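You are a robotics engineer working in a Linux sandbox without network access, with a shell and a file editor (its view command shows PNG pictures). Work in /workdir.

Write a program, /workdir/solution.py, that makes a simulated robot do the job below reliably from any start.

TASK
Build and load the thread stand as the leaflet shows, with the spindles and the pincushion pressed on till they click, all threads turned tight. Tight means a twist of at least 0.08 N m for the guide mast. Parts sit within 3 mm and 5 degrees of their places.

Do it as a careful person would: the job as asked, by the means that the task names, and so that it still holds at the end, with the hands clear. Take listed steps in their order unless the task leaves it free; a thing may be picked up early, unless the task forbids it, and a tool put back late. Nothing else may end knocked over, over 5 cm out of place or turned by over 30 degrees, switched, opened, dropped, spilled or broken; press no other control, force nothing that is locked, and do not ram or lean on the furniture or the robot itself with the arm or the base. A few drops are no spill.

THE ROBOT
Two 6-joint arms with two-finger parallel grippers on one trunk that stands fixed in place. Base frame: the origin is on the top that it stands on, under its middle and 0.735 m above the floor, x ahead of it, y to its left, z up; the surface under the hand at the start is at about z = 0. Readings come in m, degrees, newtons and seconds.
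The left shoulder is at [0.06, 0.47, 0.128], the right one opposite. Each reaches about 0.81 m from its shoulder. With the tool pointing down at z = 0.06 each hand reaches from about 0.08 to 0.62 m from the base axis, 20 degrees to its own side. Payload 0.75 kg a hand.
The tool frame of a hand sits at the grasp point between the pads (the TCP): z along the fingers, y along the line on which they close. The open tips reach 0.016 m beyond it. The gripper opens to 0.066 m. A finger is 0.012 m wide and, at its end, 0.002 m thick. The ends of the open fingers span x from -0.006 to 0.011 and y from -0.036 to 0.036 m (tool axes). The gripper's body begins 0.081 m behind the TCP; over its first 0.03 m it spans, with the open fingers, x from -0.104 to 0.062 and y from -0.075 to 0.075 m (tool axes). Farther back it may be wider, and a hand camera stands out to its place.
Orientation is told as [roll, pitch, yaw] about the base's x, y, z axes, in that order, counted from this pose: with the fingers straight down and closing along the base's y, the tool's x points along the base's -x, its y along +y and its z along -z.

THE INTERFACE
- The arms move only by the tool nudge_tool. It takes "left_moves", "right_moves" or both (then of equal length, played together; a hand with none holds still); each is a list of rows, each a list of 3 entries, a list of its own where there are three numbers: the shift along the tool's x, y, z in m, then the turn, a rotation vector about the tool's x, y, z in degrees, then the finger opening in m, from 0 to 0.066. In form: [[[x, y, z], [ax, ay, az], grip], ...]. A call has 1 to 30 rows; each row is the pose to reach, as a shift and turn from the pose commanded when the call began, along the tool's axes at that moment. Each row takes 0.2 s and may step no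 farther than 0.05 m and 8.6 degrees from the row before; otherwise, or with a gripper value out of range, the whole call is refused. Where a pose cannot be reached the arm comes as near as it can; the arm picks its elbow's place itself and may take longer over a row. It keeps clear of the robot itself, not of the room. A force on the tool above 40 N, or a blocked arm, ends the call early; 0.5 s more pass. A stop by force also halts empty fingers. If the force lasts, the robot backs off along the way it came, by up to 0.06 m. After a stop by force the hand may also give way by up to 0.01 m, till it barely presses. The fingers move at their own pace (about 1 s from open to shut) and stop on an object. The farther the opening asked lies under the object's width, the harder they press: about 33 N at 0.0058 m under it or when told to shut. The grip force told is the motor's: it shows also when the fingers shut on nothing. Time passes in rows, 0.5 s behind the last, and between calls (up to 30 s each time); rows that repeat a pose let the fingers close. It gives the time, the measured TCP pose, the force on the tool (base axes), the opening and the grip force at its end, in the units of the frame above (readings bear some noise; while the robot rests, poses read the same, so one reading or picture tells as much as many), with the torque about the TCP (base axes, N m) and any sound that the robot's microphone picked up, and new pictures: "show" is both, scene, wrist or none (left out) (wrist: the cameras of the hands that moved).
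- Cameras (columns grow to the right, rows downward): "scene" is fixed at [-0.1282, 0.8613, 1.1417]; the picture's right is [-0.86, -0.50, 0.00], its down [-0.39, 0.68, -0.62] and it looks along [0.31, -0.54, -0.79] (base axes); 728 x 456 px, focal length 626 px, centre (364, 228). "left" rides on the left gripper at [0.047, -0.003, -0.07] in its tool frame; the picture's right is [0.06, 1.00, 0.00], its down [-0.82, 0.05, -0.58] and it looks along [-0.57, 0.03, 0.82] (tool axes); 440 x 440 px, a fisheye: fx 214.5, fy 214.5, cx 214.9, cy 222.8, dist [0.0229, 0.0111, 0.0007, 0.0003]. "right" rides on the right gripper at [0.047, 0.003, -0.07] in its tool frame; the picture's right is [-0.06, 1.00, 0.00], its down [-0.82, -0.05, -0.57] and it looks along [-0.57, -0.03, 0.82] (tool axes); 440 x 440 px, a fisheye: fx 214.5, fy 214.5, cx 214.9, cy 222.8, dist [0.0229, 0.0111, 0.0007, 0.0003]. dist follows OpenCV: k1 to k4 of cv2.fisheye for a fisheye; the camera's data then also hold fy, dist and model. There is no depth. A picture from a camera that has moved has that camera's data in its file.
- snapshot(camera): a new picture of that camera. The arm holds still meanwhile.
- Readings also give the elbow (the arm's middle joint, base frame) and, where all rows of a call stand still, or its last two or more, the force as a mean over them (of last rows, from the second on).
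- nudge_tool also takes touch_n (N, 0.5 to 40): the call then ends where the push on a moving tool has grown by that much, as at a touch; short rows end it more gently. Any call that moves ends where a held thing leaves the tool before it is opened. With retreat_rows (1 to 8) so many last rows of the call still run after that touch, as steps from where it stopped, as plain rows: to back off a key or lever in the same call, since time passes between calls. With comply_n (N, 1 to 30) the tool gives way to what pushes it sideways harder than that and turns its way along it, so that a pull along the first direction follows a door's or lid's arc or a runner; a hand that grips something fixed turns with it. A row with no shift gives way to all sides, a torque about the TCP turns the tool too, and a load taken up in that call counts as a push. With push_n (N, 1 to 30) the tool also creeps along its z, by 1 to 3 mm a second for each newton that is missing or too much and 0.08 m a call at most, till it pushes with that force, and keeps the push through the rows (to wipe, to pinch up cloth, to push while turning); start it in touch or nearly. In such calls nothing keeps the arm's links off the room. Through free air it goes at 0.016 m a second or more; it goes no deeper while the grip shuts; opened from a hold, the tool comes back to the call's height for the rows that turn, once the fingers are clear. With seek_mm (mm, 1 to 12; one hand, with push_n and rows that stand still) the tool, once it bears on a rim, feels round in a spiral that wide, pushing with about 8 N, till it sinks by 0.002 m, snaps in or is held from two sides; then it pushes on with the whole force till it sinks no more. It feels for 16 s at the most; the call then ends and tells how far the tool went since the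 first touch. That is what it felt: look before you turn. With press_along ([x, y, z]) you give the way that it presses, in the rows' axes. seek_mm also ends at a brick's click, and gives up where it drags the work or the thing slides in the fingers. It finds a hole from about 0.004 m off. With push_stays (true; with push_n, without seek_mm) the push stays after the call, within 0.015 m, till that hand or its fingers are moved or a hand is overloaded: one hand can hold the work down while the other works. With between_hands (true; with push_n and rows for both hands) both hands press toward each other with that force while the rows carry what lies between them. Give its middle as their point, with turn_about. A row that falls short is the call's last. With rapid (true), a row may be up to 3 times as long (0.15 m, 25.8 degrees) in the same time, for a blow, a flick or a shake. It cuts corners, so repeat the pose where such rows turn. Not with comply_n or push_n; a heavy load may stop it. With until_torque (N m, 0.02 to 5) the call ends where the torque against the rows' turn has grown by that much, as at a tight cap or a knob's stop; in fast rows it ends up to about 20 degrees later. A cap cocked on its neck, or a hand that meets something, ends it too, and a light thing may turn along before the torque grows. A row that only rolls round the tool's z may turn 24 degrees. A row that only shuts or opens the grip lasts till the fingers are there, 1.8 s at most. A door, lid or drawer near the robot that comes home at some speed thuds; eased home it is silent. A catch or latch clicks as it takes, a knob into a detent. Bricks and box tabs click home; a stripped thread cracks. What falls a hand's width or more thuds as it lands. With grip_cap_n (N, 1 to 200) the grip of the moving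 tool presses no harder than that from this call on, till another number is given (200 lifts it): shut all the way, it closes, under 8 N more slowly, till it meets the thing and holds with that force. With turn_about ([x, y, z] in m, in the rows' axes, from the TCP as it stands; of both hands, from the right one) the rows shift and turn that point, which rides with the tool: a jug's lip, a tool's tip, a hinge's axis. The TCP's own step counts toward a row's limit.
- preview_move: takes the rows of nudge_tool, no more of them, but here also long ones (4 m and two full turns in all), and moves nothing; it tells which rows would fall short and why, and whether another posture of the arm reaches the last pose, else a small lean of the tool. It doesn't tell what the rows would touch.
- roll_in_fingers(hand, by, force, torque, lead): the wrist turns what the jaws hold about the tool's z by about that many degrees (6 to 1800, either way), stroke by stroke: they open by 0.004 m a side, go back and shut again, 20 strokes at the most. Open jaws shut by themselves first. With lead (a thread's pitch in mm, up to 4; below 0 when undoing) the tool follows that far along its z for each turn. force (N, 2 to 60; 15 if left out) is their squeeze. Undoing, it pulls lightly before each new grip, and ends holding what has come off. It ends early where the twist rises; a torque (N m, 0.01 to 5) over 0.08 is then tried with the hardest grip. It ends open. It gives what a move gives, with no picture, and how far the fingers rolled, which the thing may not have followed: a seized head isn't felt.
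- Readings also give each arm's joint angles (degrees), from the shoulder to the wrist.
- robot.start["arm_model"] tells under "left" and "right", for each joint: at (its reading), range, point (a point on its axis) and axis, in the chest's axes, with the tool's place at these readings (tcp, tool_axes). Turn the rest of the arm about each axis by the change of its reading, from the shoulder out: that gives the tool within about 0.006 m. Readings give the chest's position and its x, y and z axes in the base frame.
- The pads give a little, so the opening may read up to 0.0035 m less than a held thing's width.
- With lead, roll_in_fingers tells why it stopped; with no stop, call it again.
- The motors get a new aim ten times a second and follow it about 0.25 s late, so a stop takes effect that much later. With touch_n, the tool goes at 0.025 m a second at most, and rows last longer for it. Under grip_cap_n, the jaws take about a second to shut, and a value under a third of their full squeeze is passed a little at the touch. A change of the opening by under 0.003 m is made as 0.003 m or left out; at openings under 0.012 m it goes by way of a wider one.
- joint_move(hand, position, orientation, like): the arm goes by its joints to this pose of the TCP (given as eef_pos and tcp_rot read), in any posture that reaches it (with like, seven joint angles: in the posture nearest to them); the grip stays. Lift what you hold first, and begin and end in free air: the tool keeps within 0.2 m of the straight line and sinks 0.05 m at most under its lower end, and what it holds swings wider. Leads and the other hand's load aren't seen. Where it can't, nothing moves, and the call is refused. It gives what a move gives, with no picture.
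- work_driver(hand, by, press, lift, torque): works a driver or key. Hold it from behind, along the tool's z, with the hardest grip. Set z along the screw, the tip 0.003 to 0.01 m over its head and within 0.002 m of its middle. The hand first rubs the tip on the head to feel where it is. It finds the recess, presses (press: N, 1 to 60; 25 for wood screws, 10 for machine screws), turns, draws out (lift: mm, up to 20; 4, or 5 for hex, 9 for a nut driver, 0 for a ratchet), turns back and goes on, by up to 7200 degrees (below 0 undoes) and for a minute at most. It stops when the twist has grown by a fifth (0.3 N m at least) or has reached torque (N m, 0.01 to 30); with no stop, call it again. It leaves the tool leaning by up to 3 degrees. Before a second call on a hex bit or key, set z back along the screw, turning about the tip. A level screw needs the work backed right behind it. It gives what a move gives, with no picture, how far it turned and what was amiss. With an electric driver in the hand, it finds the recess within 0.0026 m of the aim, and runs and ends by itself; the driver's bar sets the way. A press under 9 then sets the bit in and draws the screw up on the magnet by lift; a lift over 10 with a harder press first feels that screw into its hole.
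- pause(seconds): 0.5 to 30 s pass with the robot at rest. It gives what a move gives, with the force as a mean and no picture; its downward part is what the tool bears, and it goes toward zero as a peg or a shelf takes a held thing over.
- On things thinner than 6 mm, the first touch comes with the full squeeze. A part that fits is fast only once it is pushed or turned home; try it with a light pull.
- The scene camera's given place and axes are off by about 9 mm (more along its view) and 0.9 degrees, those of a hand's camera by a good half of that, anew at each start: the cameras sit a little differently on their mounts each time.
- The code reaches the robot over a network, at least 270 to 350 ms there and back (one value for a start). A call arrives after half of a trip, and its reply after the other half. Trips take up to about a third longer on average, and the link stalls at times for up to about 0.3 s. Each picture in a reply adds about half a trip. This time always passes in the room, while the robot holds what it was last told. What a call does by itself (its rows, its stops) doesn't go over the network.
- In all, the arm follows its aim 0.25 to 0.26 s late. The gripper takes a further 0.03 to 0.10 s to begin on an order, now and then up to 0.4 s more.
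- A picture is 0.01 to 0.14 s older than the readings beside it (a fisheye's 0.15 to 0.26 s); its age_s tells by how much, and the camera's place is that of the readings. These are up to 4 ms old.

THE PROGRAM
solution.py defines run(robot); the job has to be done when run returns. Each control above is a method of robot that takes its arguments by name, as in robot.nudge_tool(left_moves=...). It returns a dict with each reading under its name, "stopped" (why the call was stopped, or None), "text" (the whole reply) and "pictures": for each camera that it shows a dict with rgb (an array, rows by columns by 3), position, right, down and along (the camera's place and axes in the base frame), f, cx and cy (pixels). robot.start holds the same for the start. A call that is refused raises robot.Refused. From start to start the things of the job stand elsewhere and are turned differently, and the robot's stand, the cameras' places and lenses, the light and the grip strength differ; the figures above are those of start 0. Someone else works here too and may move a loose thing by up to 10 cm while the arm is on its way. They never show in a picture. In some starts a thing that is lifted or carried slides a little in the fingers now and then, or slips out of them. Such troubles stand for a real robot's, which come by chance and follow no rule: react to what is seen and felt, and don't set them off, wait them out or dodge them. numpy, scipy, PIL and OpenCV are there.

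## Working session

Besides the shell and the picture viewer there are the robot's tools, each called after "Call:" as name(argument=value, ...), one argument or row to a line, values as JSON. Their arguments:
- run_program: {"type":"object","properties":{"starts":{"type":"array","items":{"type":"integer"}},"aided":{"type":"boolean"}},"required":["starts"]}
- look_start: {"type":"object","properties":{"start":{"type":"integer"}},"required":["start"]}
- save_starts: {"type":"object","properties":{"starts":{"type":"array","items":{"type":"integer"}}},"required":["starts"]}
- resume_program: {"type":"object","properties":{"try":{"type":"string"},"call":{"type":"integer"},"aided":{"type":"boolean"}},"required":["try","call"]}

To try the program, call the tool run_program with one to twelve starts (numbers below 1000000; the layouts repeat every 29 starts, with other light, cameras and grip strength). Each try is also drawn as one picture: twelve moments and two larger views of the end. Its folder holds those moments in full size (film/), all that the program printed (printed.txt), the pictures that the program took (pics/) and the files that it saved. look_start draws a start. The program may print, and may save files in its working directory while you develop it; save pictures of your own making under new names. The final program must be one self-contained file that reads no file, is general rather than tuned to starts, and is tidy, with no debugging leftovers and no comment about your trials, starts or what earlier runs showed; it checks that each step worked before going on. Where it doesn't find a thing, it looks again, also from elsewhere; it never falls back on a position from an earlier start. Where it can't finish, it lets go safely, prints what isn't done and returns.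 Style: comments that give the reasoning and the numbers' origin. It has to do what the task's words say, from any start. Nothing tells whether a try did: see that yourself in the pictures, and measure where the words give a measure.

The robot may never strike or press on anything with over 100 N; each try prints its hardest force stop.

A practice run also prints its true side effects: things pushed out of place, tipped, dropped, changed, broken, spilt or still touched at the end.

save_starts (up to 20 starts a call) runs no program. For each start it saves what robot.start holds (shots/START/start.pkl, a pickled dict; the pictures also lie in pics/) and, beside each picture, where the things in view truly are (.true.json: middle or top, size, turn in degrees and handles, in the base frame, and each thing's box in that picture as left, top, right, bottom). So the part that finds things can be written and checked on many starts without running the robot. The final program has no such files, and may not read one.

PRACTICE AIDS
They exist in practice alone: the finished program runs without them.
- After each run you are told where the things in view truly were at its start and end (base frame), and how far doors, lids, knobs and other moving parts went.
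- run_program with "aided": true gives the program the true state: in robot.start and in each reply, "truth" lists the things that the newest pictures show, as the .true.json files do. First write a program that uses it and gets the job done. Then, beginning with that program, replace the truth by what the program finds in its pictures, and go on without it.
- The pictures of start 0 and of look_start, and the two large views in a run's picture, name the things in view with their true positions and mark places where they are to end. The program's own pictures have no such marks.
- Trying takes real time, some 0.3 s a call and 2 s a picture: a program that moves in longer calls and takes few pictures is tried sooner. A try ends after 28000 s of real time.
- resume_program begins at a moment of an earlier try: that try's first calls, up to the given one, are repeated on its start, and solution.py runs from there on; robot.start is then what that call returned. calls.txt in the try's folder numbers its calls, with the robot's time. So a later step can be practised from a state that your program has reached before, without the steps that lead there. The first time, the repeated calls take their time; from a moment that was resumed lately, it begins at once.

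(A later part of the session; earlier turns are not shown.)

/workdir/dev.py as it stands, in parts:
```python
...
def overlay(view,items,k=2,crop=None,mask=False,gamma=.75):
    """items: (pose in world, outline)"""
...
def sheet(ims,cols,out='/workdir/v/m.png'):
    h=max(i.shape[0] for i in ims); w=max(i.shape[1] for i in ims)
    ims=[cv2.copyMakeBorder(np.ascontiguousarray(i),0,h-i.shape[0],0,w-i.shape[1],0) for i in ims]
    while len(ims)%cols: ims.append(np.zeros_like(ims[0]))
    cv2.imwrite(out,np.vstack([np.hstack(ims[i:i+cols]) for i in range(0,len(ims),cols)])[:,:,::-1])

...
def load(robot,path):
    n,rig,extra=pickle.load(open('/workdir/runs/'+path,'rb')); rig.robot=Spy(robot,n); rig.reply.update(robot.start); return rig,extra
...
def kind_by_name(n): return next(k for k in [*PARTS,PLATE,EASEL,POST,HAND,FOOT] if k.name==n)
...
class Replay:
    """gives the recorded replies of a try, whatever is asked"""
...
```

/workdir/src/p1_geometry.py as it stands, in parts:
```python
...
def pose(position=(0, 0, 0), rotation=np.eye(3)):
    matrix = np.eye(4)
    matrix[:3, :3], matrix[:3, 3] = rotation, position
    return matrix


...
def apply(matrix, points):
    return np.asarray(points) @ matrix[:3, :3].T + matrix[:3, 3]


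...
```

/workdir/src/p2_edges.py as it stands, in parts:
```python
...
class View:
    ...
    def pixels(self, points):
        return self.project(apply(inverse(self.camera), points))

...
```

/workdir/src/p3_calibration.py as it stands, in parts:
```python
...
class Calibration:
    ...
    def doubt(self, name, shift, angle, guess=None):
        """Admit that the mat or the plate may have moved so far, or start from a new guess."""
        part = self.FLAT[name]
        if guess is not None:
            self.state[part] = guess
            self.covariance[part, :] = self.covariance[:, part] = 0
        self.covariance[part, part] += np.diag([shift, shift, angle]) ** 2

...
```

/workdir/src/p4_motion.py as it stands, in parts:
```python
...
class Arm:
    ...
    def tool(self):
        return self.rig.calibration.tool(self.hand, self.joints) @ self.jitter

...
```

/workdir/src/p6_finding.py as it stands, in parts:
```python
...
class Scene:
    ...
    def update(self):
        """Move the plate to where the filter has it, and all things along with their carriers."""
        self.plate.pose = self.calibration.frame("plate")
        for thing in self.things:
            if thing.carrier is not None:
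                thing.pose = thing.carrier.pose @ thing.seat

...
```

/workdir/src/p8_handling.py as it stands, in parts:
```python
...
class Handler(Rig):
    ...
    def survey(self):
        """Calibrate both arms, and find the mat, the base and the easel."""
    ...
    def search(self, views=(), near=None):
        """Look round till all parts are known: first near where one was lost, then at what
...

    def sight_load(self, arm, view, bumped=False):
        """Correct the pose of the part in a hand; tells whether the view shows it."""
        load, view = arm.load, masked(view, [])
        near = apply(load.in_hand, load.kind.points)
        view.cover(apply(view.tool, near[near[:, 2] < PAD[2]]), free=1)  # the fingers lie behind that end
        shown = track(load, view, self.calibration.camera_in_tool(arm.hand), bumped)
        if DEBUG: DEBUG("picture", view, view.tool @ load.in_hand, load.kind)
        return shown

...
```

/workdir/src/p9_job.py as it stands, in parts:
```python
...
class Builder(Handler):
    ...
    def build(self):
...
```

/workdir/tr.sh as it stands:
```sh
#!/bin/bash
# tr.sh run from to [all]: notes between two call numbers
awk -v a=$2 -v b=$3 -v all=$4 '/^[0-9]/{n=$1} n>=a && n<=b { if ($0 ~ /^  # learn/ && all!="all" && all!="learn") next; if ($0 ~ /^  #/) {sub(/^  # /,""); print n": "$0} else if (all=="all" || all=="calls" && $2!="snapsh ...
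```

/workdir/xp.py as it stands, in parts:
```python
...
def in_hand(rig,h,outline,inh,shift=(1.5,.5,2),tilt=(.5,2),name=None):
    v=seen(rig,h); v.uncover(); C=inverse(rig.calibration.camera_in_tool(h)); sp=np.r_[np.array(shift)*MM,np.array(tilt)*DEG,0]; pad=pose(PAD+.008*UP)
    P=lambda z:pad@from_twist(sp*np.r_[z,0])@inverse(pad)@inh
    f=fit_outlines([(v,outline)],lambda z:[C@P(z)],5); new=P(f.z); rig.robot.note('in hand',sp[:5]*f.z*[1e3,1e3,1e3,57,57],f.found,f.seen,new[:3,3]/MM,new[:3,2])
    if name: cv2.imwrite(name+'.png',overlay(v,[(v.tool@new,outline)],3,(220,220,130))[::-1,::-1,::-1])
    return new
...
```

View /workdir/v/m.png

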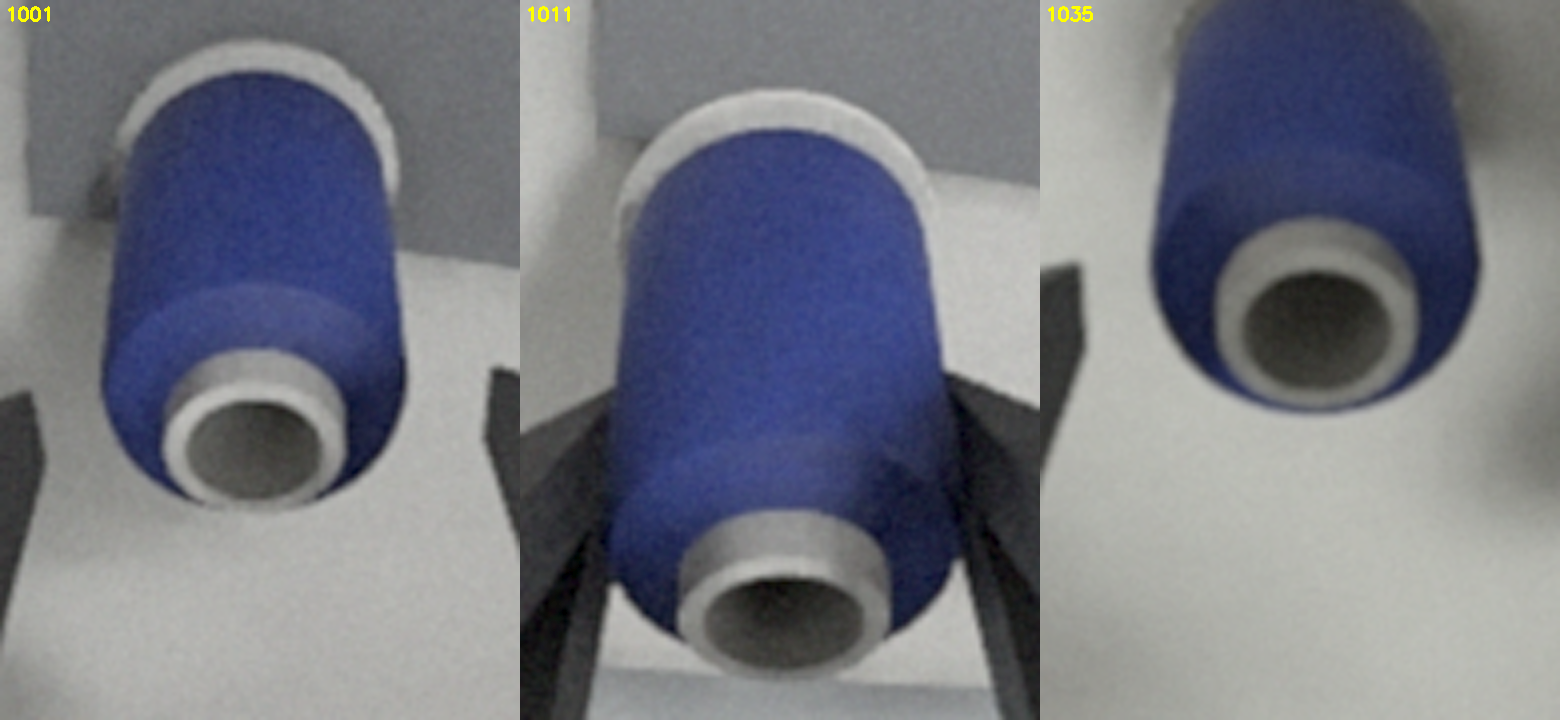

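```bash
cd /workdir; pkill -f t74.py; sleep 1; pkill -f t74.py; sleep 1; pkill -f t74.py; sleep 1; pkill -f t74.py; ps aux | grep t74 | head -3
cat > t74.py <<'E'
"""replay a run with the source it was made with; dump the looks at parts"""
from dev import *
import dev,inspect
run=sys.argv[1]; R=Replay(run); b=Builder(R); out=[]
def strip(v):
    w=copy.copy(v); w.rgb=cv2.imencode('.png',v.rgb)[1]; w.free=cv2.imencode('.png',v.free)[1]; return w
tr=dev.track
def track2(load,view,camera,bumped):
    out.append(('track',R.n,load.kind.name,load.in_hand.copy(),load.doubt.copy(),strip(view),camera,bumped)); return tr(load,view,camera,bumped)
dev.track=track2
def dbg(*a):
    if a[0]=='picture':
        ctx=sys._getframe(1).f_code.co_name
        if ctx!='sight_load': out.append((ctx,R.n,a[3].name,a[2].copy(),strip(a[1]),b.scene.plate.pose.copy(),b.scene.mat.copy()))
dev.DEBUG=dbg
def note(*a):
    if a[0] in('pick','peck','down'): 
        arm=[x for x in b.arms.values() if x.load]
        out.append((a[0],R.n,*a[1:],arm[0].load.in_hand.copy() if arm else None,arm[0].width if arm else None))
b.note=note
try: b.search(b.survey()); b.build()
except (End,Trouble,AssertionError) as e: print(run,'end',R.n,repr(e))
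pickle.dump(out,open(f'v/rec_{run}.pkl','wb'))
E
diff -r src bak/src_run030 && echo same
(for s in 0 4; do python3 t74.py 030_start$s; done > v/a.txt 2>&1 &) ; (for s in 3 1 7 8; do python3 t74.py 030_start$s; done > v/b.txt 2>&1 &) ; sleep 5; cat src/p7_planning.py
```

```text
agent     8163  0.0  0.0   4320  2652 ?        S    04:07   0:00 grep t74
same


# ----------------------------------------------------------------------------
# Planning: which poses suit an arm, and how far the hand keeps from things.
# ----------------------------------------------------------------------------
HAND_BODY = np.vstack([solid.points(0.018) for solid in HAND.solids[:-1]])
# A finger's cross-section at some z: x from and to, y (outward from the pad's face) from and to.
FINGER_SECTIONS = np.array([(-72, -20, 20, 5, 29), (-55, -27, 29, 5, 29), (-40, -22, 24, 4, 26), (16, -3, 9, 0, 2)])
FINGER = MM * np.array([(x, y, z) for z in (16, 12, 7, 1, -6, -14, -23, -33, -44, -55, -68)
                        for section in [[np.interp(z, FINGER_SECTIONS[:, 0], c) for c in FINGER_SECTIONS.T[1:]]]
                        for x in np.linspace(*section[:2], 3 if z > 0 else 5) for y in section[2:]])
LOOSE_TOP = 0.095  # over the tallest loose part, a cone on the mat
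NEAR = 0.04  # what is farther off than this is of no concern
Bulk = namedtuple("Bulk", "points margins")


def bulk(opening=None, load=None):
    """Points on the hand, with its fingers if an opening is given, and on what it holds.
    Their margins allow for the gaps between them and for the errors of calibration."""
    parts = [(HAND_BODY, np.full(len(HAND_BODY), 0.008))]
    if opening is not None:
        parts += [((FINGER + opening / 2 * EY) * [1, side, 1], 0.002 + 0.04 * (0.016 - FINGER[:, 2])) for side in (1, -1)]
    if load is not None:
        parts += [(apply(load.in_hand, load.kind.points), np.full(len(load.kind.points), 0.003))]
    return Bulk(*map(np.concatenate, zip(*parts)))


def placed(tools, body):
    """The points of a bulk at each of these tool poses."""
    tools = np.asarray(tools)
    return body.points @ tools[:, :3, :3].transpose(0, 2, 1) + tools[:, None, :3, 3]


def lowest(tools, body):
    return placed(tools, body)[..., 2].min(1)


def clearance(scene, tools, body, things):
    """For each tool pose, how far the hand stays from the things and from the ground."""
    points = placed(tools, body)
    margins = np.broadcast_to(body.margins, points.shape[:2])
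    # A fingertip may all but graze the ground or the plate, so a gap to them counts fourfold.
    level_margins = 2.2 * (margins - 0.002)
    gaps = np.minimum(4 * (points[..., 2] - scene.ground(points) - level_margins), NEAR)
    gaps = np.minimum(gaps, scene.off_walls(points) - margins)
    for thing in things:
        corners = thing.points
        low, high = corners.min(0) - NEAR, corners.max(0) + NEAR
        near = points[..., 2] < high[2]
        near[near] = ((points[near] > low) & (points[near] < high)).all(1)
        local = apply(inverse(thing.pose), points[near])
        for solid in thing.kind.solids if len(local) else ():
            distance = solid.distance(local)
            gap = 4 * (distance - level_margins[near]) if solid is PLATE.solids[0] else distance - margins[near]
            gaps[near] = np.minimum(gaps[near], gap)
    return gaps.min(1)


# From the shoulder to the wrist. The stretched arm has 0.606 m, but the nearer it comes to that,
# the farther the play of its joints throws the tool.
FINE_SPAN, FULL_SPAN = 0.572, 0.59
# Farther back than this, the right upper arm meets the wall behind it.
SHOULDER_LIMIT = {"left": -35 * DEG, "right": -12 * DEG}


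def strain(hand, tool, limit=FULL_SPAN):
    """How ill a pose suits the arm: 0 at best, about 1 near a limit, infinite beyond it."""
    span = norm(tool[:3, 3] - HAND_LENGTH * tool[:3, 2] - SHOULDER[hand])
    if span > limit:
        return np.inf
    _, shoulder, _, roll, pitch, spin = joints_for(hand, tool) / DEG
    if shoulder * DEG < SHOULDER_LIMIT[hand] or not 22 < pitch < 119 or abs(spin) > 165 or abs(roll) > 100:
        return np.inf
    return ((max(0, span - 0.5) / 0.065) ** 2 + (max(0, 45 - pitch) / 25) ** 2 + (min(0, shoulder + 5) / 30) ** 2
            + 0.5 * (roll / 80) ** 2 + 0.3 * (spin / 165) ** 2)


def crowding(gap):
    """The cost of a clearance: 0 from 12 mm on, infinite under 0."""
    return np.where(gap < 0, np.inf, 2 * np.maximum(0, 1 - gap / 0.012) ** 2)


def holding(height, lean, pad=PAD):
    """The tool's pose in the frame of a part that it holds at this height and lean."""
    return pose(height * UP, tool_axes(0, lean)) @ pose(-pad)


def best_station(scene, hand, tools, opening, rise, things, thing=None, limit=FULL_SPAN):
    """Of these tool poses, the one that the hand can best come down to from rise m above,
    as (cost, index). Only the hand's body has to keep off the thing that it is about."""
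    costs = np.array([strain(hand, tool, limit) if tool[2, 2] < -0.45 else np.inf for tool in tools])
    for index in np.flatnonzero(np.isfinite(costs)):
        lean = angle_between(tools[index][:3, 2], -UP)
        costs[index] += 0.3 * strain(hand, shifted(tools[index], rise * UP)) + (lean / (50 * DEG)) ** 2
    gaps = np.full(len(tools), NEAR)
    for height in np.linspace(0, rise, int(rise / 0.035) + 2):
        live = np.flatnonzero(np.isfinite(costs) & (gaps >= 0))
        if len(live):
            raised = pose(height * UP) @ np.asarray(tools)[live]
            gaps[live] = np.minimum(gaps[live], clearance(scene, raised, bulk(opening), things))
            if thing is not None and height == 0:
                gaps[live] = np.minimum(gaps[live], clearance(scene, raised, bulk(), [thing]))
    costs += crowding(gaps)
    return costs.min(), int(costs.argmin())


def within_reach(hand, tool):
    """The pose, drawn toward the shoulder or pushed from it as far as the arm needs, or None."""
    outward = unit((tool[:3, 3] - SHOULDER[hand]) * [1, 1, 0])
    trials = (shifted(tool, shift * outward) for shift in sorted(np.linspace(-0.2, 0.2, 21), key=abs))
    return next((trial for trial in trials if strain(hand, trial) < np.inf), None)


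def swing(hand, a, b):
    """Rows from a to b along which every joint turns evenly."""
    first, last = joints_for(hand, a), joints_for(hand, b)
    rough = [forward(hand, q) for q in np.linspace(first, last, 9)]
    twists = np.array([to_twist(inverse(p) @ q) for p, q in zip(rough, rough[1:])])
    count = 8 * max(np.linalg.norm(twists[:, :3], axis=1).max() / ROW_SHIFT,
                    np.linalg.norm(twists[:, 3:], axis=1).max() / ROW_TURN)
    return [forward(hand, q) for q in np.linspace(first, last, int(count) + 2)[1:-1]] + [b]


def route(scene, arm, goal, things):
    """Rows to a pose in free air: up, across and down. They keep 0.03 m from all things where
    they can, as the arm cuts corners, and over the cones' height, as things may have been moved."""
    start, body = arm.tool, bulk(max(arm.grip, arm.width), arm.load)
    allowed = min(0.005, clearance(scene, [start, goal], body, things).min() - 0.002)

    def cost_of(path):
        gaps = clearance(scene, path, body, things)
        return 0.02 * len(path) + (np.maximum(0, 1 - gaps / 0.03) ** 2).sum() if gaps.min() >= allowed else np.inf

    def way_out(end, height, shifts):
        """The best straight way from an end of the route up to a height: (cost, its upper end)."""
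        if end[2, 3] >= height and len(shifts) == 1:
            return 0.0, end
        tops = [within_reach(arm.hand, shifted(end, [*shift, max(0, height - end[2, 3])])) for shift in shifts]
        return min(((cost_of(between(end, top, 0.02)), top) for top in tops if top is not None),
                   key=lambda option: option[0], default=(np.inf, None))

    best = (np.inf, None)
    slanted = [0.08 * about_z(angle)[:2, 0] for angle in DEG * np.arange(0, 360, 45)]
    for shifts in ([(0, 0)], slanted):
        for height in np.arange(min(start[2, 3], goal[2, 3]), 0.42, 0.035) if best[0] > 5 else ():
            (rising, up), (sinking, over) = way_out(start, height, shifts), way_out(goal, height, shifts)
            if rising + sinking < best[0]:
                across = swing(arm.hand, up, over)
                cost = rising + sinking + cost_of(across) + 0.3 * np.clip((LOOSE_TOP - lowest(across, body)) / 0.03, 0, 1).sum()
                if cost < best[0]:
                    best = cost, (between(start, up, 0.02, ROW_TURN) + [up] if up is not start else []) + across + (
                        [over] + between(over, goal, 0.015, ROW_TURN) if over is not goal else [])
    if best[1] is None:
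        raise Trouble(f"the {arm.hand} hand has no free way")
    return best[1]


def viewpoint(scene, hand, point, earlier):
    """A pose from which the hand sees a point well and from elsewhere than the earlier views,
    as (cost, pose). It stays over the cones' height."""
    tools = [pose(point, tool_axes(yaw, lean)) @ pose((aside, 0, -distance))
             for yaw in DEG * np.arange(0, 360, 20) for lean in DEG * np.array([-40, -20, 0, 20])
             for distance in (0.14, 0.2) for aside in (0.0, 0.07)]
    tools = [tool for tool in tools if strain(hand, tool) < np.inf]
    if not tools:
        return np.inf, None
    eyes = (tools @ scene.calibration.camera_in_tool(hand))[:, :3, 3]
    rays = np.linspace(point + 0.04 * unit(eyes - point), eyes, 30, axis=1)
    costs = (np.array([0.5 * strain(hand, tool) for tool in tools]) + 5 * np.linalg.norm(eyes - point, axis=1)
             + 3 * (1 - unit(eyes - point)[:, 2])
             + crowding(np.minimum(clearance(scene, tools, bulk(OPEN), scene.things) - 0.015,
                                   lowest(tools, bulk(OPEN)) - LOOSE_TOP)))
    for thing in scene.things:
        costs += thing.distance(rays).min(1) < 0.012
    for view in earlier:
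        costs += 2 * np.maximum(0, 1 - np.linalg.norm(eyes - view.camera[:3, 3], axis=1) / 0.12)
    return costs.min(), tools[costs.argmin()]


def backdrops(scene, arm):
    """Poses, the best first, at which the camera sees the foot of what the hand holds against bare table."""
    foot, body = arm.load.in_hand[:3, 3], bulk(arm.width, arm.load)
    eye = scene.calibration.camera_in_tool(arm.hand)[:3, 3]
    spots = np.mgrid[0.1:0.72:0.04, -0.5:0.62:0.04, 0:1].reshape(3, -1).T
    bare = ((abs(apply(inverse(scene.mat), spots)[:, :2]) - MAT_HALF).max(1) > 0.025) & (scene.on_table(spots) > 0.05)
    spots = spots[bare & (np.min([thing.distance(spots) for thing in scene.things], 0) > 0.03)]
    options = []
    for spot, yaw in itertools.product(spots, DEG * np.arange(-90, 91, 30)):
        rotation = about_z(yaw) @ arm.tool[:3, :3]
        ray = rotation @ (foot - eye)
        tool = pose(spot + ray * (LOOSE_TOP + 0.01) / min(ray[2], -0.01) - rotation @ foot, rotation)
        options.append((0.5 * strain(arm.hand, tool) + 5 * norm(tool[:3, 3] - arm.tool[:3, 3]) + 0.3 * abs(yaw), spot, tool))
    for cost, spot, tool in sorted(options, key=lambda option: option[0]):
        ray = np.linspace(spot, apply(tool, foot), 12)
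        if (np.isfinite(cost) and min(thing.distance(ray).min() for thing in scene.things) > 0.02
                and clearance(scene, [tool], body, scene.things)[0] > 0.025):
            yield tool


def spun(kind, where):
    """The poses of a part that can't be told from this one."""
    return where @ np.array([pose(rotation=about_z(angle)) for angle in DEG * np.arange(0, 360, 10 if kind.round else 180)])


def turned_like(kind, where, hold, tool):
    """The tool's pose at this hold on a part, spun round it to be most like another pose."""
    rest = where[:3, :3].T @ tool[:3, :3] @ hold[:3, :3].T
    angle = np.arctan2(rest[1, 0] - rest[0, 1], rest[0, 0] + rest[1, 1])
    return where @ pose(rotation=about_z(angle if kind.round else np.pi * round(angle / np.pi))) @ hold


PICK_GAP, RELEASE_GAP = 0.015, 0.009  # by how much the fingers open beyond a part's width
# where: the part's pose; rise: from how high it comes down; limit: of the arm's span there
Goal = namedtuple("Goal", "where rise limit")
Move = namedtuple("Move", "cost hand thing hold goal")
NO_MOVE = Move(np.inf, None, None, None, None)


def pick_rise(thing):
    return 0.053 if thing.kind is MAST else 0.075


def pick_opening(thing):
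    across = thing.kind.width if thing.tilt < 50 * DEG else 2 * thing.kind.radius
    return min(OPEN, across + PICK_GAP)


def pick_station(scene, hand, thing, hold):
    tools = spun(thing.kind, thing.pose) @ hold
    cost, index = best_station(scene, hand, tools, pick_opening(thing), pick_rise(thing), scene.without(thing), thing)
    return cost, tools[index]


def place_station(scene, hand, thing, hold, goal):
    tools = spun(thing.kind, goal.where) @ hold
    cost, index = best_station(scene, hand, tools, thing.kind.width + RELEASE_GAP, goal.rise,
                               scene.without(thing), limit=goal.limit)
    return cost, tools[index]


def holds_of(kind, leans):
    # A mast is screwed on by rolling the wrist, so it has to lie on the wrist's axis.
    return [(3.0 * (kind is MAST and lean != 0), holding(kind.grip, lean * DEG, PAD * [0, 1, 1] if kind is MAST else PAD))
            for lean in leans]


def best_move(scene, thing, goals, penalties=None):
    """The hand, the hold and the goal with which a part is best taken and put down."""
    picks, best = [], NO_MOVE
    leans = range(-50, 51, 10) if thing.tilt < 50 * DEG else range(-150, 151, 5)
    for hand, (cost, hold) in itertools.product(SIDE, holds_of(thing.kind, leans)):
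        cost += pick_station(scene, hand, thing, hold)[0]
        picks += [(cost, hand, hold)] * bool(np.isfinite(cost))
    picks.sort(key=lambda pick: pick[0])
    for goal, penalty in zip(goals, penalties or [0] * len(goals)):
        for cost, hand, hold in picks:
            if cost + penalty < best.cost - 0.3:
                cost += penalty + place_station(scene, hand, thing, hold, goal)[0]
                best = Move(cost, hand, thing, hold, goal) if cost < best.cost else best
    return best


def discomfort(hand, xy):
    """0 in the ring round a shoulder in which its hand works best, 1 at 0.07 m outside of it."""
    return (np.maximum(0, abs(np.linalg.norm(xy - SHOULDER[hand][:2], axis=-1) - 0.39) - 0.09) / 0.07) ** 2


def free_spots(scene, thing, tilt, hands, keep_out):
    """Level places with room round them that these hands reach, as goals and their penalties."""
    kind, others, found = thing.kind, scene.without(thing) + list(keep_out), []
    grid = np.mgrid[0.12:0.53:0.02, -0.44:0.58:0.02].reshape(2, -1).T
    grid = grid[sum(discomfort(hand, grid) for hand in hands) < 6]
    for yaw in DEG * np.arange(0, 360 if tilt else 1 if kind.round else 180, 30 if tilt else 15):
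        rotation = about_z(yaw) @ about_y(tilt)
        outline = cv2.convexHull(np.float32((kind.points - kind.middle) @ rotation[:2].T))[:, 0]
        rim = np.vstack([np.linspace(a, b, int(norm(b - a) / 0.02) + 1, False) for a, b in zip(outline, np.roll(outline, 1, 0))])
        points = np.dstack([grid[:, None] + rim + 0.008 * unit(rim), np.full((len(grid), len(rim)), 0.016)])
        floor = scene.ground(points)
        room = np.min([other.distance(points).min(1) for other in others], 0)
        costs = (sum(discomfort(hand, grid) for hand in hands) + 3 * np.maximum(0, 1 - room / 0.055) ** 2
                 + 1.5 * np.linalg.norm(grid - thing.middle[:2], axis=1) + (floor[:, 0] == 0) * (2 if kind is HOLDER else 0.3))
        usable = (np.ptp(floor, axis=1) == 0) & (room > 0.008) & (scene.on_table(points).min(1) > 0.06)
        found += [(costs[i], grid[i], rotation) for i in np.flatnonzero(usable)]
    chosen = []
    for cost, xy, rotation in sorted(found, key=lambda spot: spot[0]):
        if len(chosen) < 16 and all(norm(xy - other) > 0.03 or other_rotation is not rotation for _, other, other_rotation in chosen):
            chosen.append((cost, xy, rotation))
    return [Goal(scene.rested(kind, xy, rotation), 0.06, FULL_SPAN) for _, xy, rotation in chosen], [cost for cost, _, _ in chosen]


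# ----------------------------------------------------------------------------
# Where the base should stand. A mast can be screwed on only with the hand straight
# down, and only the left hand reaches the rack, so both studs have to be near it.
# ----------------------------------------------------------------------------
MOUNTS = np.array([*STUDS, PEG, *HOLES, *PINS])
PLATE_RIM = Solid(PLATE_HALF / MM, 10, 10).points(0.02)
# What two hands can pinch to slide the base: a place on it, the pads' height and the width.
HANDLES = [(pin, 0.0105, 0.005) for pin in PINS[::2]] + [(stud, 0.0085, 0.006) for stud in STUDS] + [(PEG, 0.0085, 0.008)]
Slide = namedtuple("Slide", "path grips blockers")


def awkwardness(scene, where):
    """Under 1 where the whole job can be done with the base at this pose."""
    reach = np.linalg.norm(apply(where, MOUNTS)[:, :2] - SHOULDER["left"][:2], axis=1)
    inset = (MAT_HALF - abs(apply(inverse(scene.mat) @ where, MOUNTS)[:, :2])).min()
    room = min(thing.distance(apply(where, PLATE_RIM)).min() for thing in scene.all(RACK) + scene.all(EASEL))
    return ((max(0, reach[:2].max() - 0.49) / 0.025) ** 2 + (max(0, reach.max() - 0.52) / 0.04) ** 2
            + (max(0, 0.29 - reach.min()) / 0.05) ** 2 + (max(0, 0.006 - inset) / 0.008) ** 2
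            + (max(0, 0.05 - room) / 0.03) ** 2)


def plate_path(start, end, count):
    turned = wrap(yaw_of(end) - yaw_of(start))
    return [flat_pose(*(start[:2, 3] + part * (end[:2, 3] - start[:2, 3])), yaw_of(start) + part * turned, MAT_TOP)
            for part in np.linspace(0, 1, count)]


def in_the_way(scene, path):
    """The things that the base would touch along a path, or stand too near to at its end."""
    found, back = [], np.array([inverse(where) for where in path])
    for thing in scene.things:
        if thing.kind is not PLATE and thing.carrier is None and norm(thing.middle - path[0][:3, 3]) < 0.7:
            points = thing.points
            points = points[points[:, 2] < 0.06][::2]
            local = np.einsum("pij,nj->pni", back[:, :2, :3], points) + back[:, None, :2, 3]
            gaps = np.linalg.norm(np.maximum(abs(local) - PLATE_HALF, 0), axis=-1).min(1)
            if gaps.min() < min(0.012, gaps[0] - 0.002) or gaps[-1] < 0.025:
                found.append(thing)
    return found


def best_slide(scene):
    """The slide that brings the base to a good place with the least turning and clearing."""
    start, options = scene.plate.pose, []
    for x, y, yaw in itertools.product(np.arange(0.24, 0.42, 0.012), np.arange(0.0, 0.32, 0.016), DEG * np.arange(0, 360, 15)):
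        end, turned = flat_pose(x, y, yaw, MAT_TOP), abs(wrap(yaw - yaw_of(start)))
        if turned < 110 * DEG and np.linalg.norm(apply(end, STUDS)[:, :2] - SHOULDER["left"][:2], axis=1).max() < 0.56:
            options.append((4 * awkwardness(scene, end) + 1.5 * turned + 5 * norm(end[:3, 3] - start[:3, 3]), end))
    ranked = []
    for cost, end in sorted(options, key=lambda option: option[0])[:300]:
        path = plate_path(start, end, 7)
        blockers = in_the_way(scene, path)
        if not any(thing.kind in (RACK, EASEL, POST, FOOT) for thing in blockers):
            ranked.append((cost + sum(1.0 if thing.kind.round else 1.5 for thing in blockers), path, blockers))
    best = (np.inf, None)
    for cost, path, blockers in sorted(ranked, key=lambda option: option[0])[:40]:
        if cost < best[0] - 1.5:
            effort, grips = best_grips(scene, path, scene.without(*blockers))
            best = (cost + effort, Slide(path, grips, blockers)) if cost + effort < best[0] else best
    if best[1] is None:
        raise Trouble("the base can't be slid to where the left hand reaches both studs")
    return best[1]


def best_grips(scene, path, things):
    """For each hand a handle's width and the tool's pose in the plate's frame, such that both
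    can follow the path; with the cost of that."""
    taken = [thing.seat[:2, 3] for thing in things if thing.carrier is scene.plate]
    riding = [thing for thing in things if scene.plate in (thing, thing.carrier)]
    standing, choices = [thing for thing in things if thing not in riding], {}
    for hand in SIDE:
        choices[hand] = []
        for place, height, width in HANDLES:
            if all(norm(place[:2] - xy) > 0.01 for xy in taken):
                holds = [pose(place, about_z(spin)) @ holding(height, lean) for spin in DEG * np.arange(0, 360, 30)
                         for lean in DEG * np.array([-15, 0, 15, 30])]
                costs = np.array([max(strain(hand, where @ hold) for where in path[::3]) + 1 + hold[2, 2] for hold in holds])
                for index in np.argsort(costs)[:6]:
                    if np.isfinite(costs[index]):
                        tools, body = [where @ holds[index] for where in path], bulk(width + PICK_GAP)
                        gap = min(clearance(scene, tools, body, standing).min(), 0.006 + clearance(scene, tools[:1], body, riding)[0])
                        hover = max(strain(hand, shifted(tool, 0.06 * UP)) for tool in tools[::6])
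                        choices[hand].append((costs[index] + crowding(gap) + 0.2 * hover, width, holds[index]))
    best = (np.inf, None)
    for left, right in itertools.product(choices["left"], choices["right"]):
        if left[0] + right[0] < best[0] and hands_apart([where @ left[2] for where in path[::3]], [where @ right[2] for where in path[::3]]):
            best = left[0] + right[0], {"left": left[1:], "right": right[1:]}
    return best


def hands_apart(lefts, rights):
    """The robot stops its hands about 0.15 m apart, and the arms must not cross."""
    for left, right in zip(lefts, rights):
        wrists = apply(left, -HAND_LENGTH * UP) - apply(right, -HAND_LENGTH * UP)
        if (norm(left[:3, 3] - right[:3, 3]) < 0.165 or norm(wrists) < 0.21 or wrists[1] < 0.08
                or Thing(HAND, right).distance(apply(left, HAND_BODY)).min() < 0.045):
            return False
    return True
```

```bash
cd /workdir && python3 pk.py 030_start3 1250 1700 | cut -c1-2500; ./tr.sh 030_start3 1325 1345 all | cut -c1-260 | tail -22; ./tr.sh 030_start0 1340 1425 | cut -c1-160 | head -40
```

```text
| 1265 BeiConL20 IH[ 0.1 0. -0.3 0. -0.2 -0. ] 0.47 0.47 IH[ 0. 0. -0.1 0. -0.1 -0. ] 0.42 0.42 2 IH[ 0.1 -0. -0.1 0. -0.2 -0. ] 0.41 0.41 9 STOP@1342(stopped in row 1 (left hand): the force on the tool passed its limit a) !!1342 the left hand was stopped: stopped in row 1 (left hand): the force on the tool passed its limit at 40 N (the readings are from after the stop); the commanded pose is now the measured one IH[ 1.4 -0.1 2.7 0.3 1.6 -0. ] 0.33 0.37 IH[ 1.1 -0.1 3.2 0.3 2.2 0. ] 0.30 0.39 10 d-4 seat2.0/.67 | aside | 1396 PinConR0 | 1430 PinConL10 -2 8 d-1 seat1.7/.72 | aside | 1487 BluBobR0 | 1519 BluBobL10 9 d-1 seat2.3/.65 | aside | 1568 BeiBobR0 | 1598 BeiBobL10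 -0 8 d-2 seat4.8/.81 seat4.9/.85 seat4.8/.90 !!1661 the beige bobbin isn't in its place | 1675 BeiBobL10
1334 {'left: 1} t2000.2 [332.2 225.9 91.6] [-2.2, -26.0, -59.3] F[6.5, -6.6, 30.1] T[0.01, 0.3, -0.1] w33.8 f32 
1334: learn creep [-1.23 1.37 -5.34] behind 0.0 False [6.5 -6.6 30.1]
1335 {'left: 1} t2001.3 [332.3 226.2 91.3] [-1.9, -26.1, -59.6] F[5.1, -5.9, 28.5] T[-0.12, 0.16, 0.0] w33.8 f32 
1335: learn creep [-1.58 1.1 -5.11] behind 0.0 False [5.1 -5.9 28.5]
1336 {'left: 1} t2002.4 [332.2 226.3 91.2] [-1.8, -26.1, -59.7] F[6.9, -6.3, 30.9] T[0.13, 0.15, -0.1] w33.8 f32 
1336: learn creep [-1.56 0.98 -5.03] behind 0.0 False [6.9 -6.3 30.9]
1337 {'left: 1} t2003.5 [332.1 226.6 91. ] [-1.6, -26.3, -59.9] F[9.0, -8.7, 31.9] T[0.12, 0.12, -0.14] w33.8 f32 
1337: learn creep [-1.64 0.83 -4.88] behind 0.0 False [9. -8.7 31.9]
1338 {'left: 1} t2004.5 [332.1 226.7 91. ] [-1.6, -26.3, -60.1] F[8.3, -9.8, 31.7] T[0.08, -0.14, -0.05] w33.8 f32 
1338: learn creep [-1.61 0.71 -4.84] behind 0.0 False [8.3 -9.8 31.7]
1339 {'left: 1} t2005.6 [332.3 227. 90.7] [-1.5, -26.5, -60.2] F[7.7, -7.9, 35.2] T[0.17, 0.08, -0.13] w33.8 f32 
1339: learn creep [-1.9 0.58 -4.56] behind 0.0 False [7.7 -7.9 35.2]
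1340 {'left: 1} t2006.7 [332.6 227. 90.3] [-1.4, -26.7, -60.1] F[10.2, -8.6, 35.4] T[0.13, 0.06, -0.17] w34.2 f32 
1340: learn creep [-2.32 0.78 -4.22] behind 0.0 False [10.2 -8.6 35.4]
1341 {'left: 1} t2007.8 [332.6 227.2 90.3] [-1.5, -26.8, -60.1] F[12.7, -10.9, 34.4] T[0.12, -0.07, -0.11] w33.8 f32 
1341: learn creep [-2.24 0.68 -4.18] behind 0.0 False [12.7 -10.9 34.4]
1342 {'left: 1} t2009.1 [332.3 227.1 90.8] [-1.6, -27.0, -59.9] F[0.4, 0.8, 4.2] T[0.09, 0.31, -0.02] w34.2 f32 STOP:stopped in row 1 (left hand): the force on the tool passed its limit at 4
1342: TROUBLE the left hand was stopped: stopped in row 1 (left hand): the force on the tool passed its limit at 40 N (the readings are from after the stop); the commanded pose is now the me
1342: checkpoint trouble10_1342 1342
1343 {'left: 14} t2012.8 [330.1 225.5 179.8] [-2.0, -27.2, -60.9] F[1.3, -0.5, -4.5] T[-0.12, -0.16, 0.07] w34.2 f32 
1344 {'right: 1} t2014.0 [333.3 -364.2 265.3] [1.6, 1.8, 1.0] F[0.0, 0.1, -0.4] T[0.02, -0.02, 0.01] w65.9 f0 
1345 {'left: 3} t2015.6 [331. 220.1 198.8] [-4.9, -21.5, -61.3] F[-5.2, 3.1, -3.5] T[-0.16, -0.11, 0.1] w34.2 f31 
1340: seated beige cone [0.15 -0.97 1.83] 0.72
1340: checkpoint step10_1340 1340
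1340: fetch pink cone None inf/0.0
1340: aside pink cone right [541.3 -391.37 43.99] [140. 40. 0.] 1.6
1343: sight pink cone [0.2 0.8 -1.84] tilt 17 merit 0.71
1345: sight pink cone [1.36 -1.43 -0.01] tilt 17 merit 0.55
1350: pick pink cone right [0.4 0.51 0.52] lean 12
1354: TROUBLE the fingers met 34 mm instead of the pink cone
1354: checkpoint trouble11_1354 1354
1356: fetch pink cone None inf/0.0
1356: aside pink cone right [542.86 -392. 42.13] [140. 40. 0.] 1.6
1358: sight pink cone [-2.46 1.19 0.43] tilt 17 merit 0.72
1360: sight pink cone [0.98 -1.02 -0.52] tilt 18 merit 0.57
1368: pick pink cone right [-0.63 0.59 -0.22] lean 12
1372: TROUBLE the fingers met 34 mm instead of the pink cone
1372: checkpoint trouble11_1372 1372
1374: fetch pink cone None inf/0.0
1374: aside pink cone right [541.39 -391.84 42.05] [140. 40. 0.] 1.6
1376: sight pink cone [-0.14 1.16 0.38] tilt 17 merit 0.69
1378: sight pink cone [1.1 -1.16 -0.12] tilt 17 merit 0.57
1384: pick pink cone right [-0.12 0.27 -0.02] lean 12
1388: TROUBLE the fingers met 34 mm instead of the pink cone
1388: checkpoint trouble11_1388 1388
1390: fetch pink cone None inf/0.0
1390: aside pink cone right [542.35 -391.85 42.31] [140. 40. 0.] 1.6
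1392: sight pink cone [-0.11 1.86 0.25] tilt 17 merit 0.73
1394: sight pink cone [0.67 -0.88 -1. ] tilt 17 merit 0.55
1399: pick pink cone right [0.04 -0.11 -0.28] lean 11
1403: TROUBLE the fingers met 34 mm instead of the pink cone
1403: checkpoint trouble11_1403 1403
1405: fetch pink cone None inf/0.0
1405: aside pink cone right [542.91 -390.87 41.56] [140. 40. 0.] 1.6
1407: sight pink cone [-1.43 0.62 1.52] tilt 17 merit 0.69
1409: sight pink cone [0.46 -0.76 -1.18] tilt 17 merit 0.55
1412: pick pink cone right [0.39 0.14 0.14] lean 11
1416: TROUBLE the fingers met 34 mm instead of the pink cone
1416: checkpoint trouble11_1416 1416
1418: fetch pink cone None inf/0.0
1418: aside pink cone right [541.94 -391.01 41.9 ] [140. 40. 0.] 1.6
1420: sight pink cone [0.76 1.36 0.64] tilt 16 merit 0.69
```

```bash
cd /workdir && sleep 420; cat v/a.txt v/b.txt; ls -la v/rec_*; grep -h "Con.*f3[0-9]" /dev/null; for s in 0 1 3 7 8; do grep -A3 "# pick .* cone" runs/030_start$s/trace.txt | grep -v holder | head -0; done
```

```text
cone holder: a part under it came loose
cone holder: a part under it came loose
cone holder: a part under it came loose
cone holder: the cone holder slipped out of the left hand
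beige cone: the beige cone is no longer where it was
pink cone: the fingers met 34 mm instead of the pink cone
pink cone: the fingers met 34 mm instead of the pink cone
pink cone: the fingers met 34 mm instead of the pink cone
pink cone: the fingers met 34 mm instead of the pink cone
pink cone: the fingers met 34 mm instead of the pink cone
pink cone: the pink cone is no longer where it was
beige bobbin: the base is no longer where it was
beige bobbin: the beige bobbin doesn't go on
beige bobbin: the base is no longer where it was
beige bobbin: the left hand was stopped: stopped in row 2 (left hand): the arm was blocked (hand on the other arm); the commanded pose is now the measured one
pink bobbin: the base is no longer where it was
pink bobbin: the base is no longer where it was
guide bar: the base is no longer where it was
cone holder: a part under it came loose
cone holder: a part under it came loose
cone holder: a part under it came loose
cone holder: a part under it came loose
cone holder: a part under it came loose
cone holder: a part under it came loose
cone holder: a part under it came loose
cone holder: a part under it came loose
cone holder: a part under it came loose
cone holder: a part under it came loose
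cone holder: a part under it came loose
cone holder: a part under it came loose
spindle: the spindle isn't fast
cone holder: a part under it came loose
cone holder: a part under it came loose
cone holder: a part under it came loose
cone holder: a part under it came loose
030_start4 end 1910 Trouble('a part under it came loose')
pincushion: the pincushion doesn't go on
cone holder: a part under it came loose
beige cone: the beige cone is no longer where it was
beige cone: the left hand was stopped: stopped in row 1 (left hand): the force on the tool passed its limit at 40 N (the readings are from after the stop); the commanded pose is now the measured one
beige bobbin: the beige bobbin isn't in its place
beige bobbin: the beige bobbin isn't in its place
beige bobbin: the beige bobbin isn't in its place
beige bobbin: the beige bobbin isn't in its place
beige bobbin: the beige bobbin isn't in its place
beige bobbin: the beige bobbin isn't in its place
beige bobbin: the beige bobbin isn't in its place
beige bobbin: the beige bobbin isn't in its place
beige bobbin: the beige bobbin isn't in its place
beige bobbin: the beige bobbin isn't in its place
030_start3 end 2329 Trouble("the beige bobbin isn't in its place")
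pink cone: the fingers met 34 mm instead of the pink cone
beige bobbin: the beige bobbin isn't in its place
beige bobbin: no hand can move the beige bobbin
beige bobbin: no hand can move the beige bobbin
beige bobbin: no hand can move the beige bobbin
beige bobbin: no hand can move the beige bobbin
beige bobbin: no hand can move the beige bobbin
beige bobbin: no hand can move the beige bobbin
beige bobbin: no hand can move the beige bobbin
beige bobbin: no hand can move the beige bobbin
beige bobbin: no hand can move the beige bobbin
030_start1 end 1545 Trouble('no hand can move the beige bobbin')
-rw-r--r-- 1 agent agent 70636584 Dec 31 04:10 v/rec_030_start0.pkl
-rw-r--r-- 1 agent agent 36081847 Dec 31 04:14 v/rec_030_start1.pkl
-rw-r--r-- 1 agent agent 57926888 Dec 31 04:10 v/rec_030_start3.pkl
-rw-r--r-- 1 agent agent 63903303 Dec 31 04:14 v/rec_030_start4.pkl
-rw-r--r-- 1 agent agent 17440844 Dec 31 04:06 v/rec_030_start8.pkl
```

```bash
cd /workdir && cat >> dev.py <<'E'
def recs(kind=None,ctx=None,runs=None):
    """recorded looks (t74): dicts with run,n,ctx,kind,view,pose(world)"""
    out=[]
    for f in sorted(glob.glob('/workdir/v/rec_*.pkl')):
        run=f.split('rec_')[1][:-4]
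        if runs and not any(run.endswith(r) for r in runs): continue
        last=None
        for e in pickle.load(open(f,'rb')):
            if e[0]=='pick': last=e[1]
            if e[0] in('pick','peck','down') or kind and kind not in e[2] or ctx and e[0] not in ctx: continue
            if e[0]=='track': o=dict(in_hand=e[3],doubt=e[4],view=e[5],camera=e[6],bumped=e[7],pose=e[5].tool@e[3],pick=last)
            elif len(e)<7: continue
            else: o=dict(pose=e[3],view=e[4],plate=e[5],mat=e[6])
            o.update(run=run,n=e[1],ctx=e[0],kind=kind_by_name(e[2])); v=o['view']; v.rgb=cv2.imdecode(v.rgb,1); v.free=cv2.imdecode(v.free,0); out.append(o)
    return out
def zoom(o,M=None,outline=None,k=5,w=45,text=''):
    M=o['pose'] if M is None else M; v=o['view']; c=v.pixels(apply(M,o['kind'].middle))
    im=overlay(v,[(M,outline)] if outline else [],k=k,crop=(*c,w)); im=np.ascontiguousarray(im)
    cv2.putText(im,'%s:%d %s'%(o['run'][-1],o['n'],text),(3,16),0,.55,(255,255,0),2); return im
E
python3 - <<'E'
from dev import *
O=recs('holder')
print(len(O),[(c,sum(o['ctx']==c for o in O)) for c in('sight','track','seated')])
T=[o for o in O if o['ctx']=='track']; S=[o for o in O if o['ctx']=='sight']; Z=[o for o in O if o['ctx']=='seated']
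sheet([zoom(o,k=4,w=45) for o in T[::len(T)//10][:10]+S[1::len(S)//4][:3]+Z[:2]],5)
E
```

```text
332 [('sight', 95), ('track', 226), ('seated', 11)]
```

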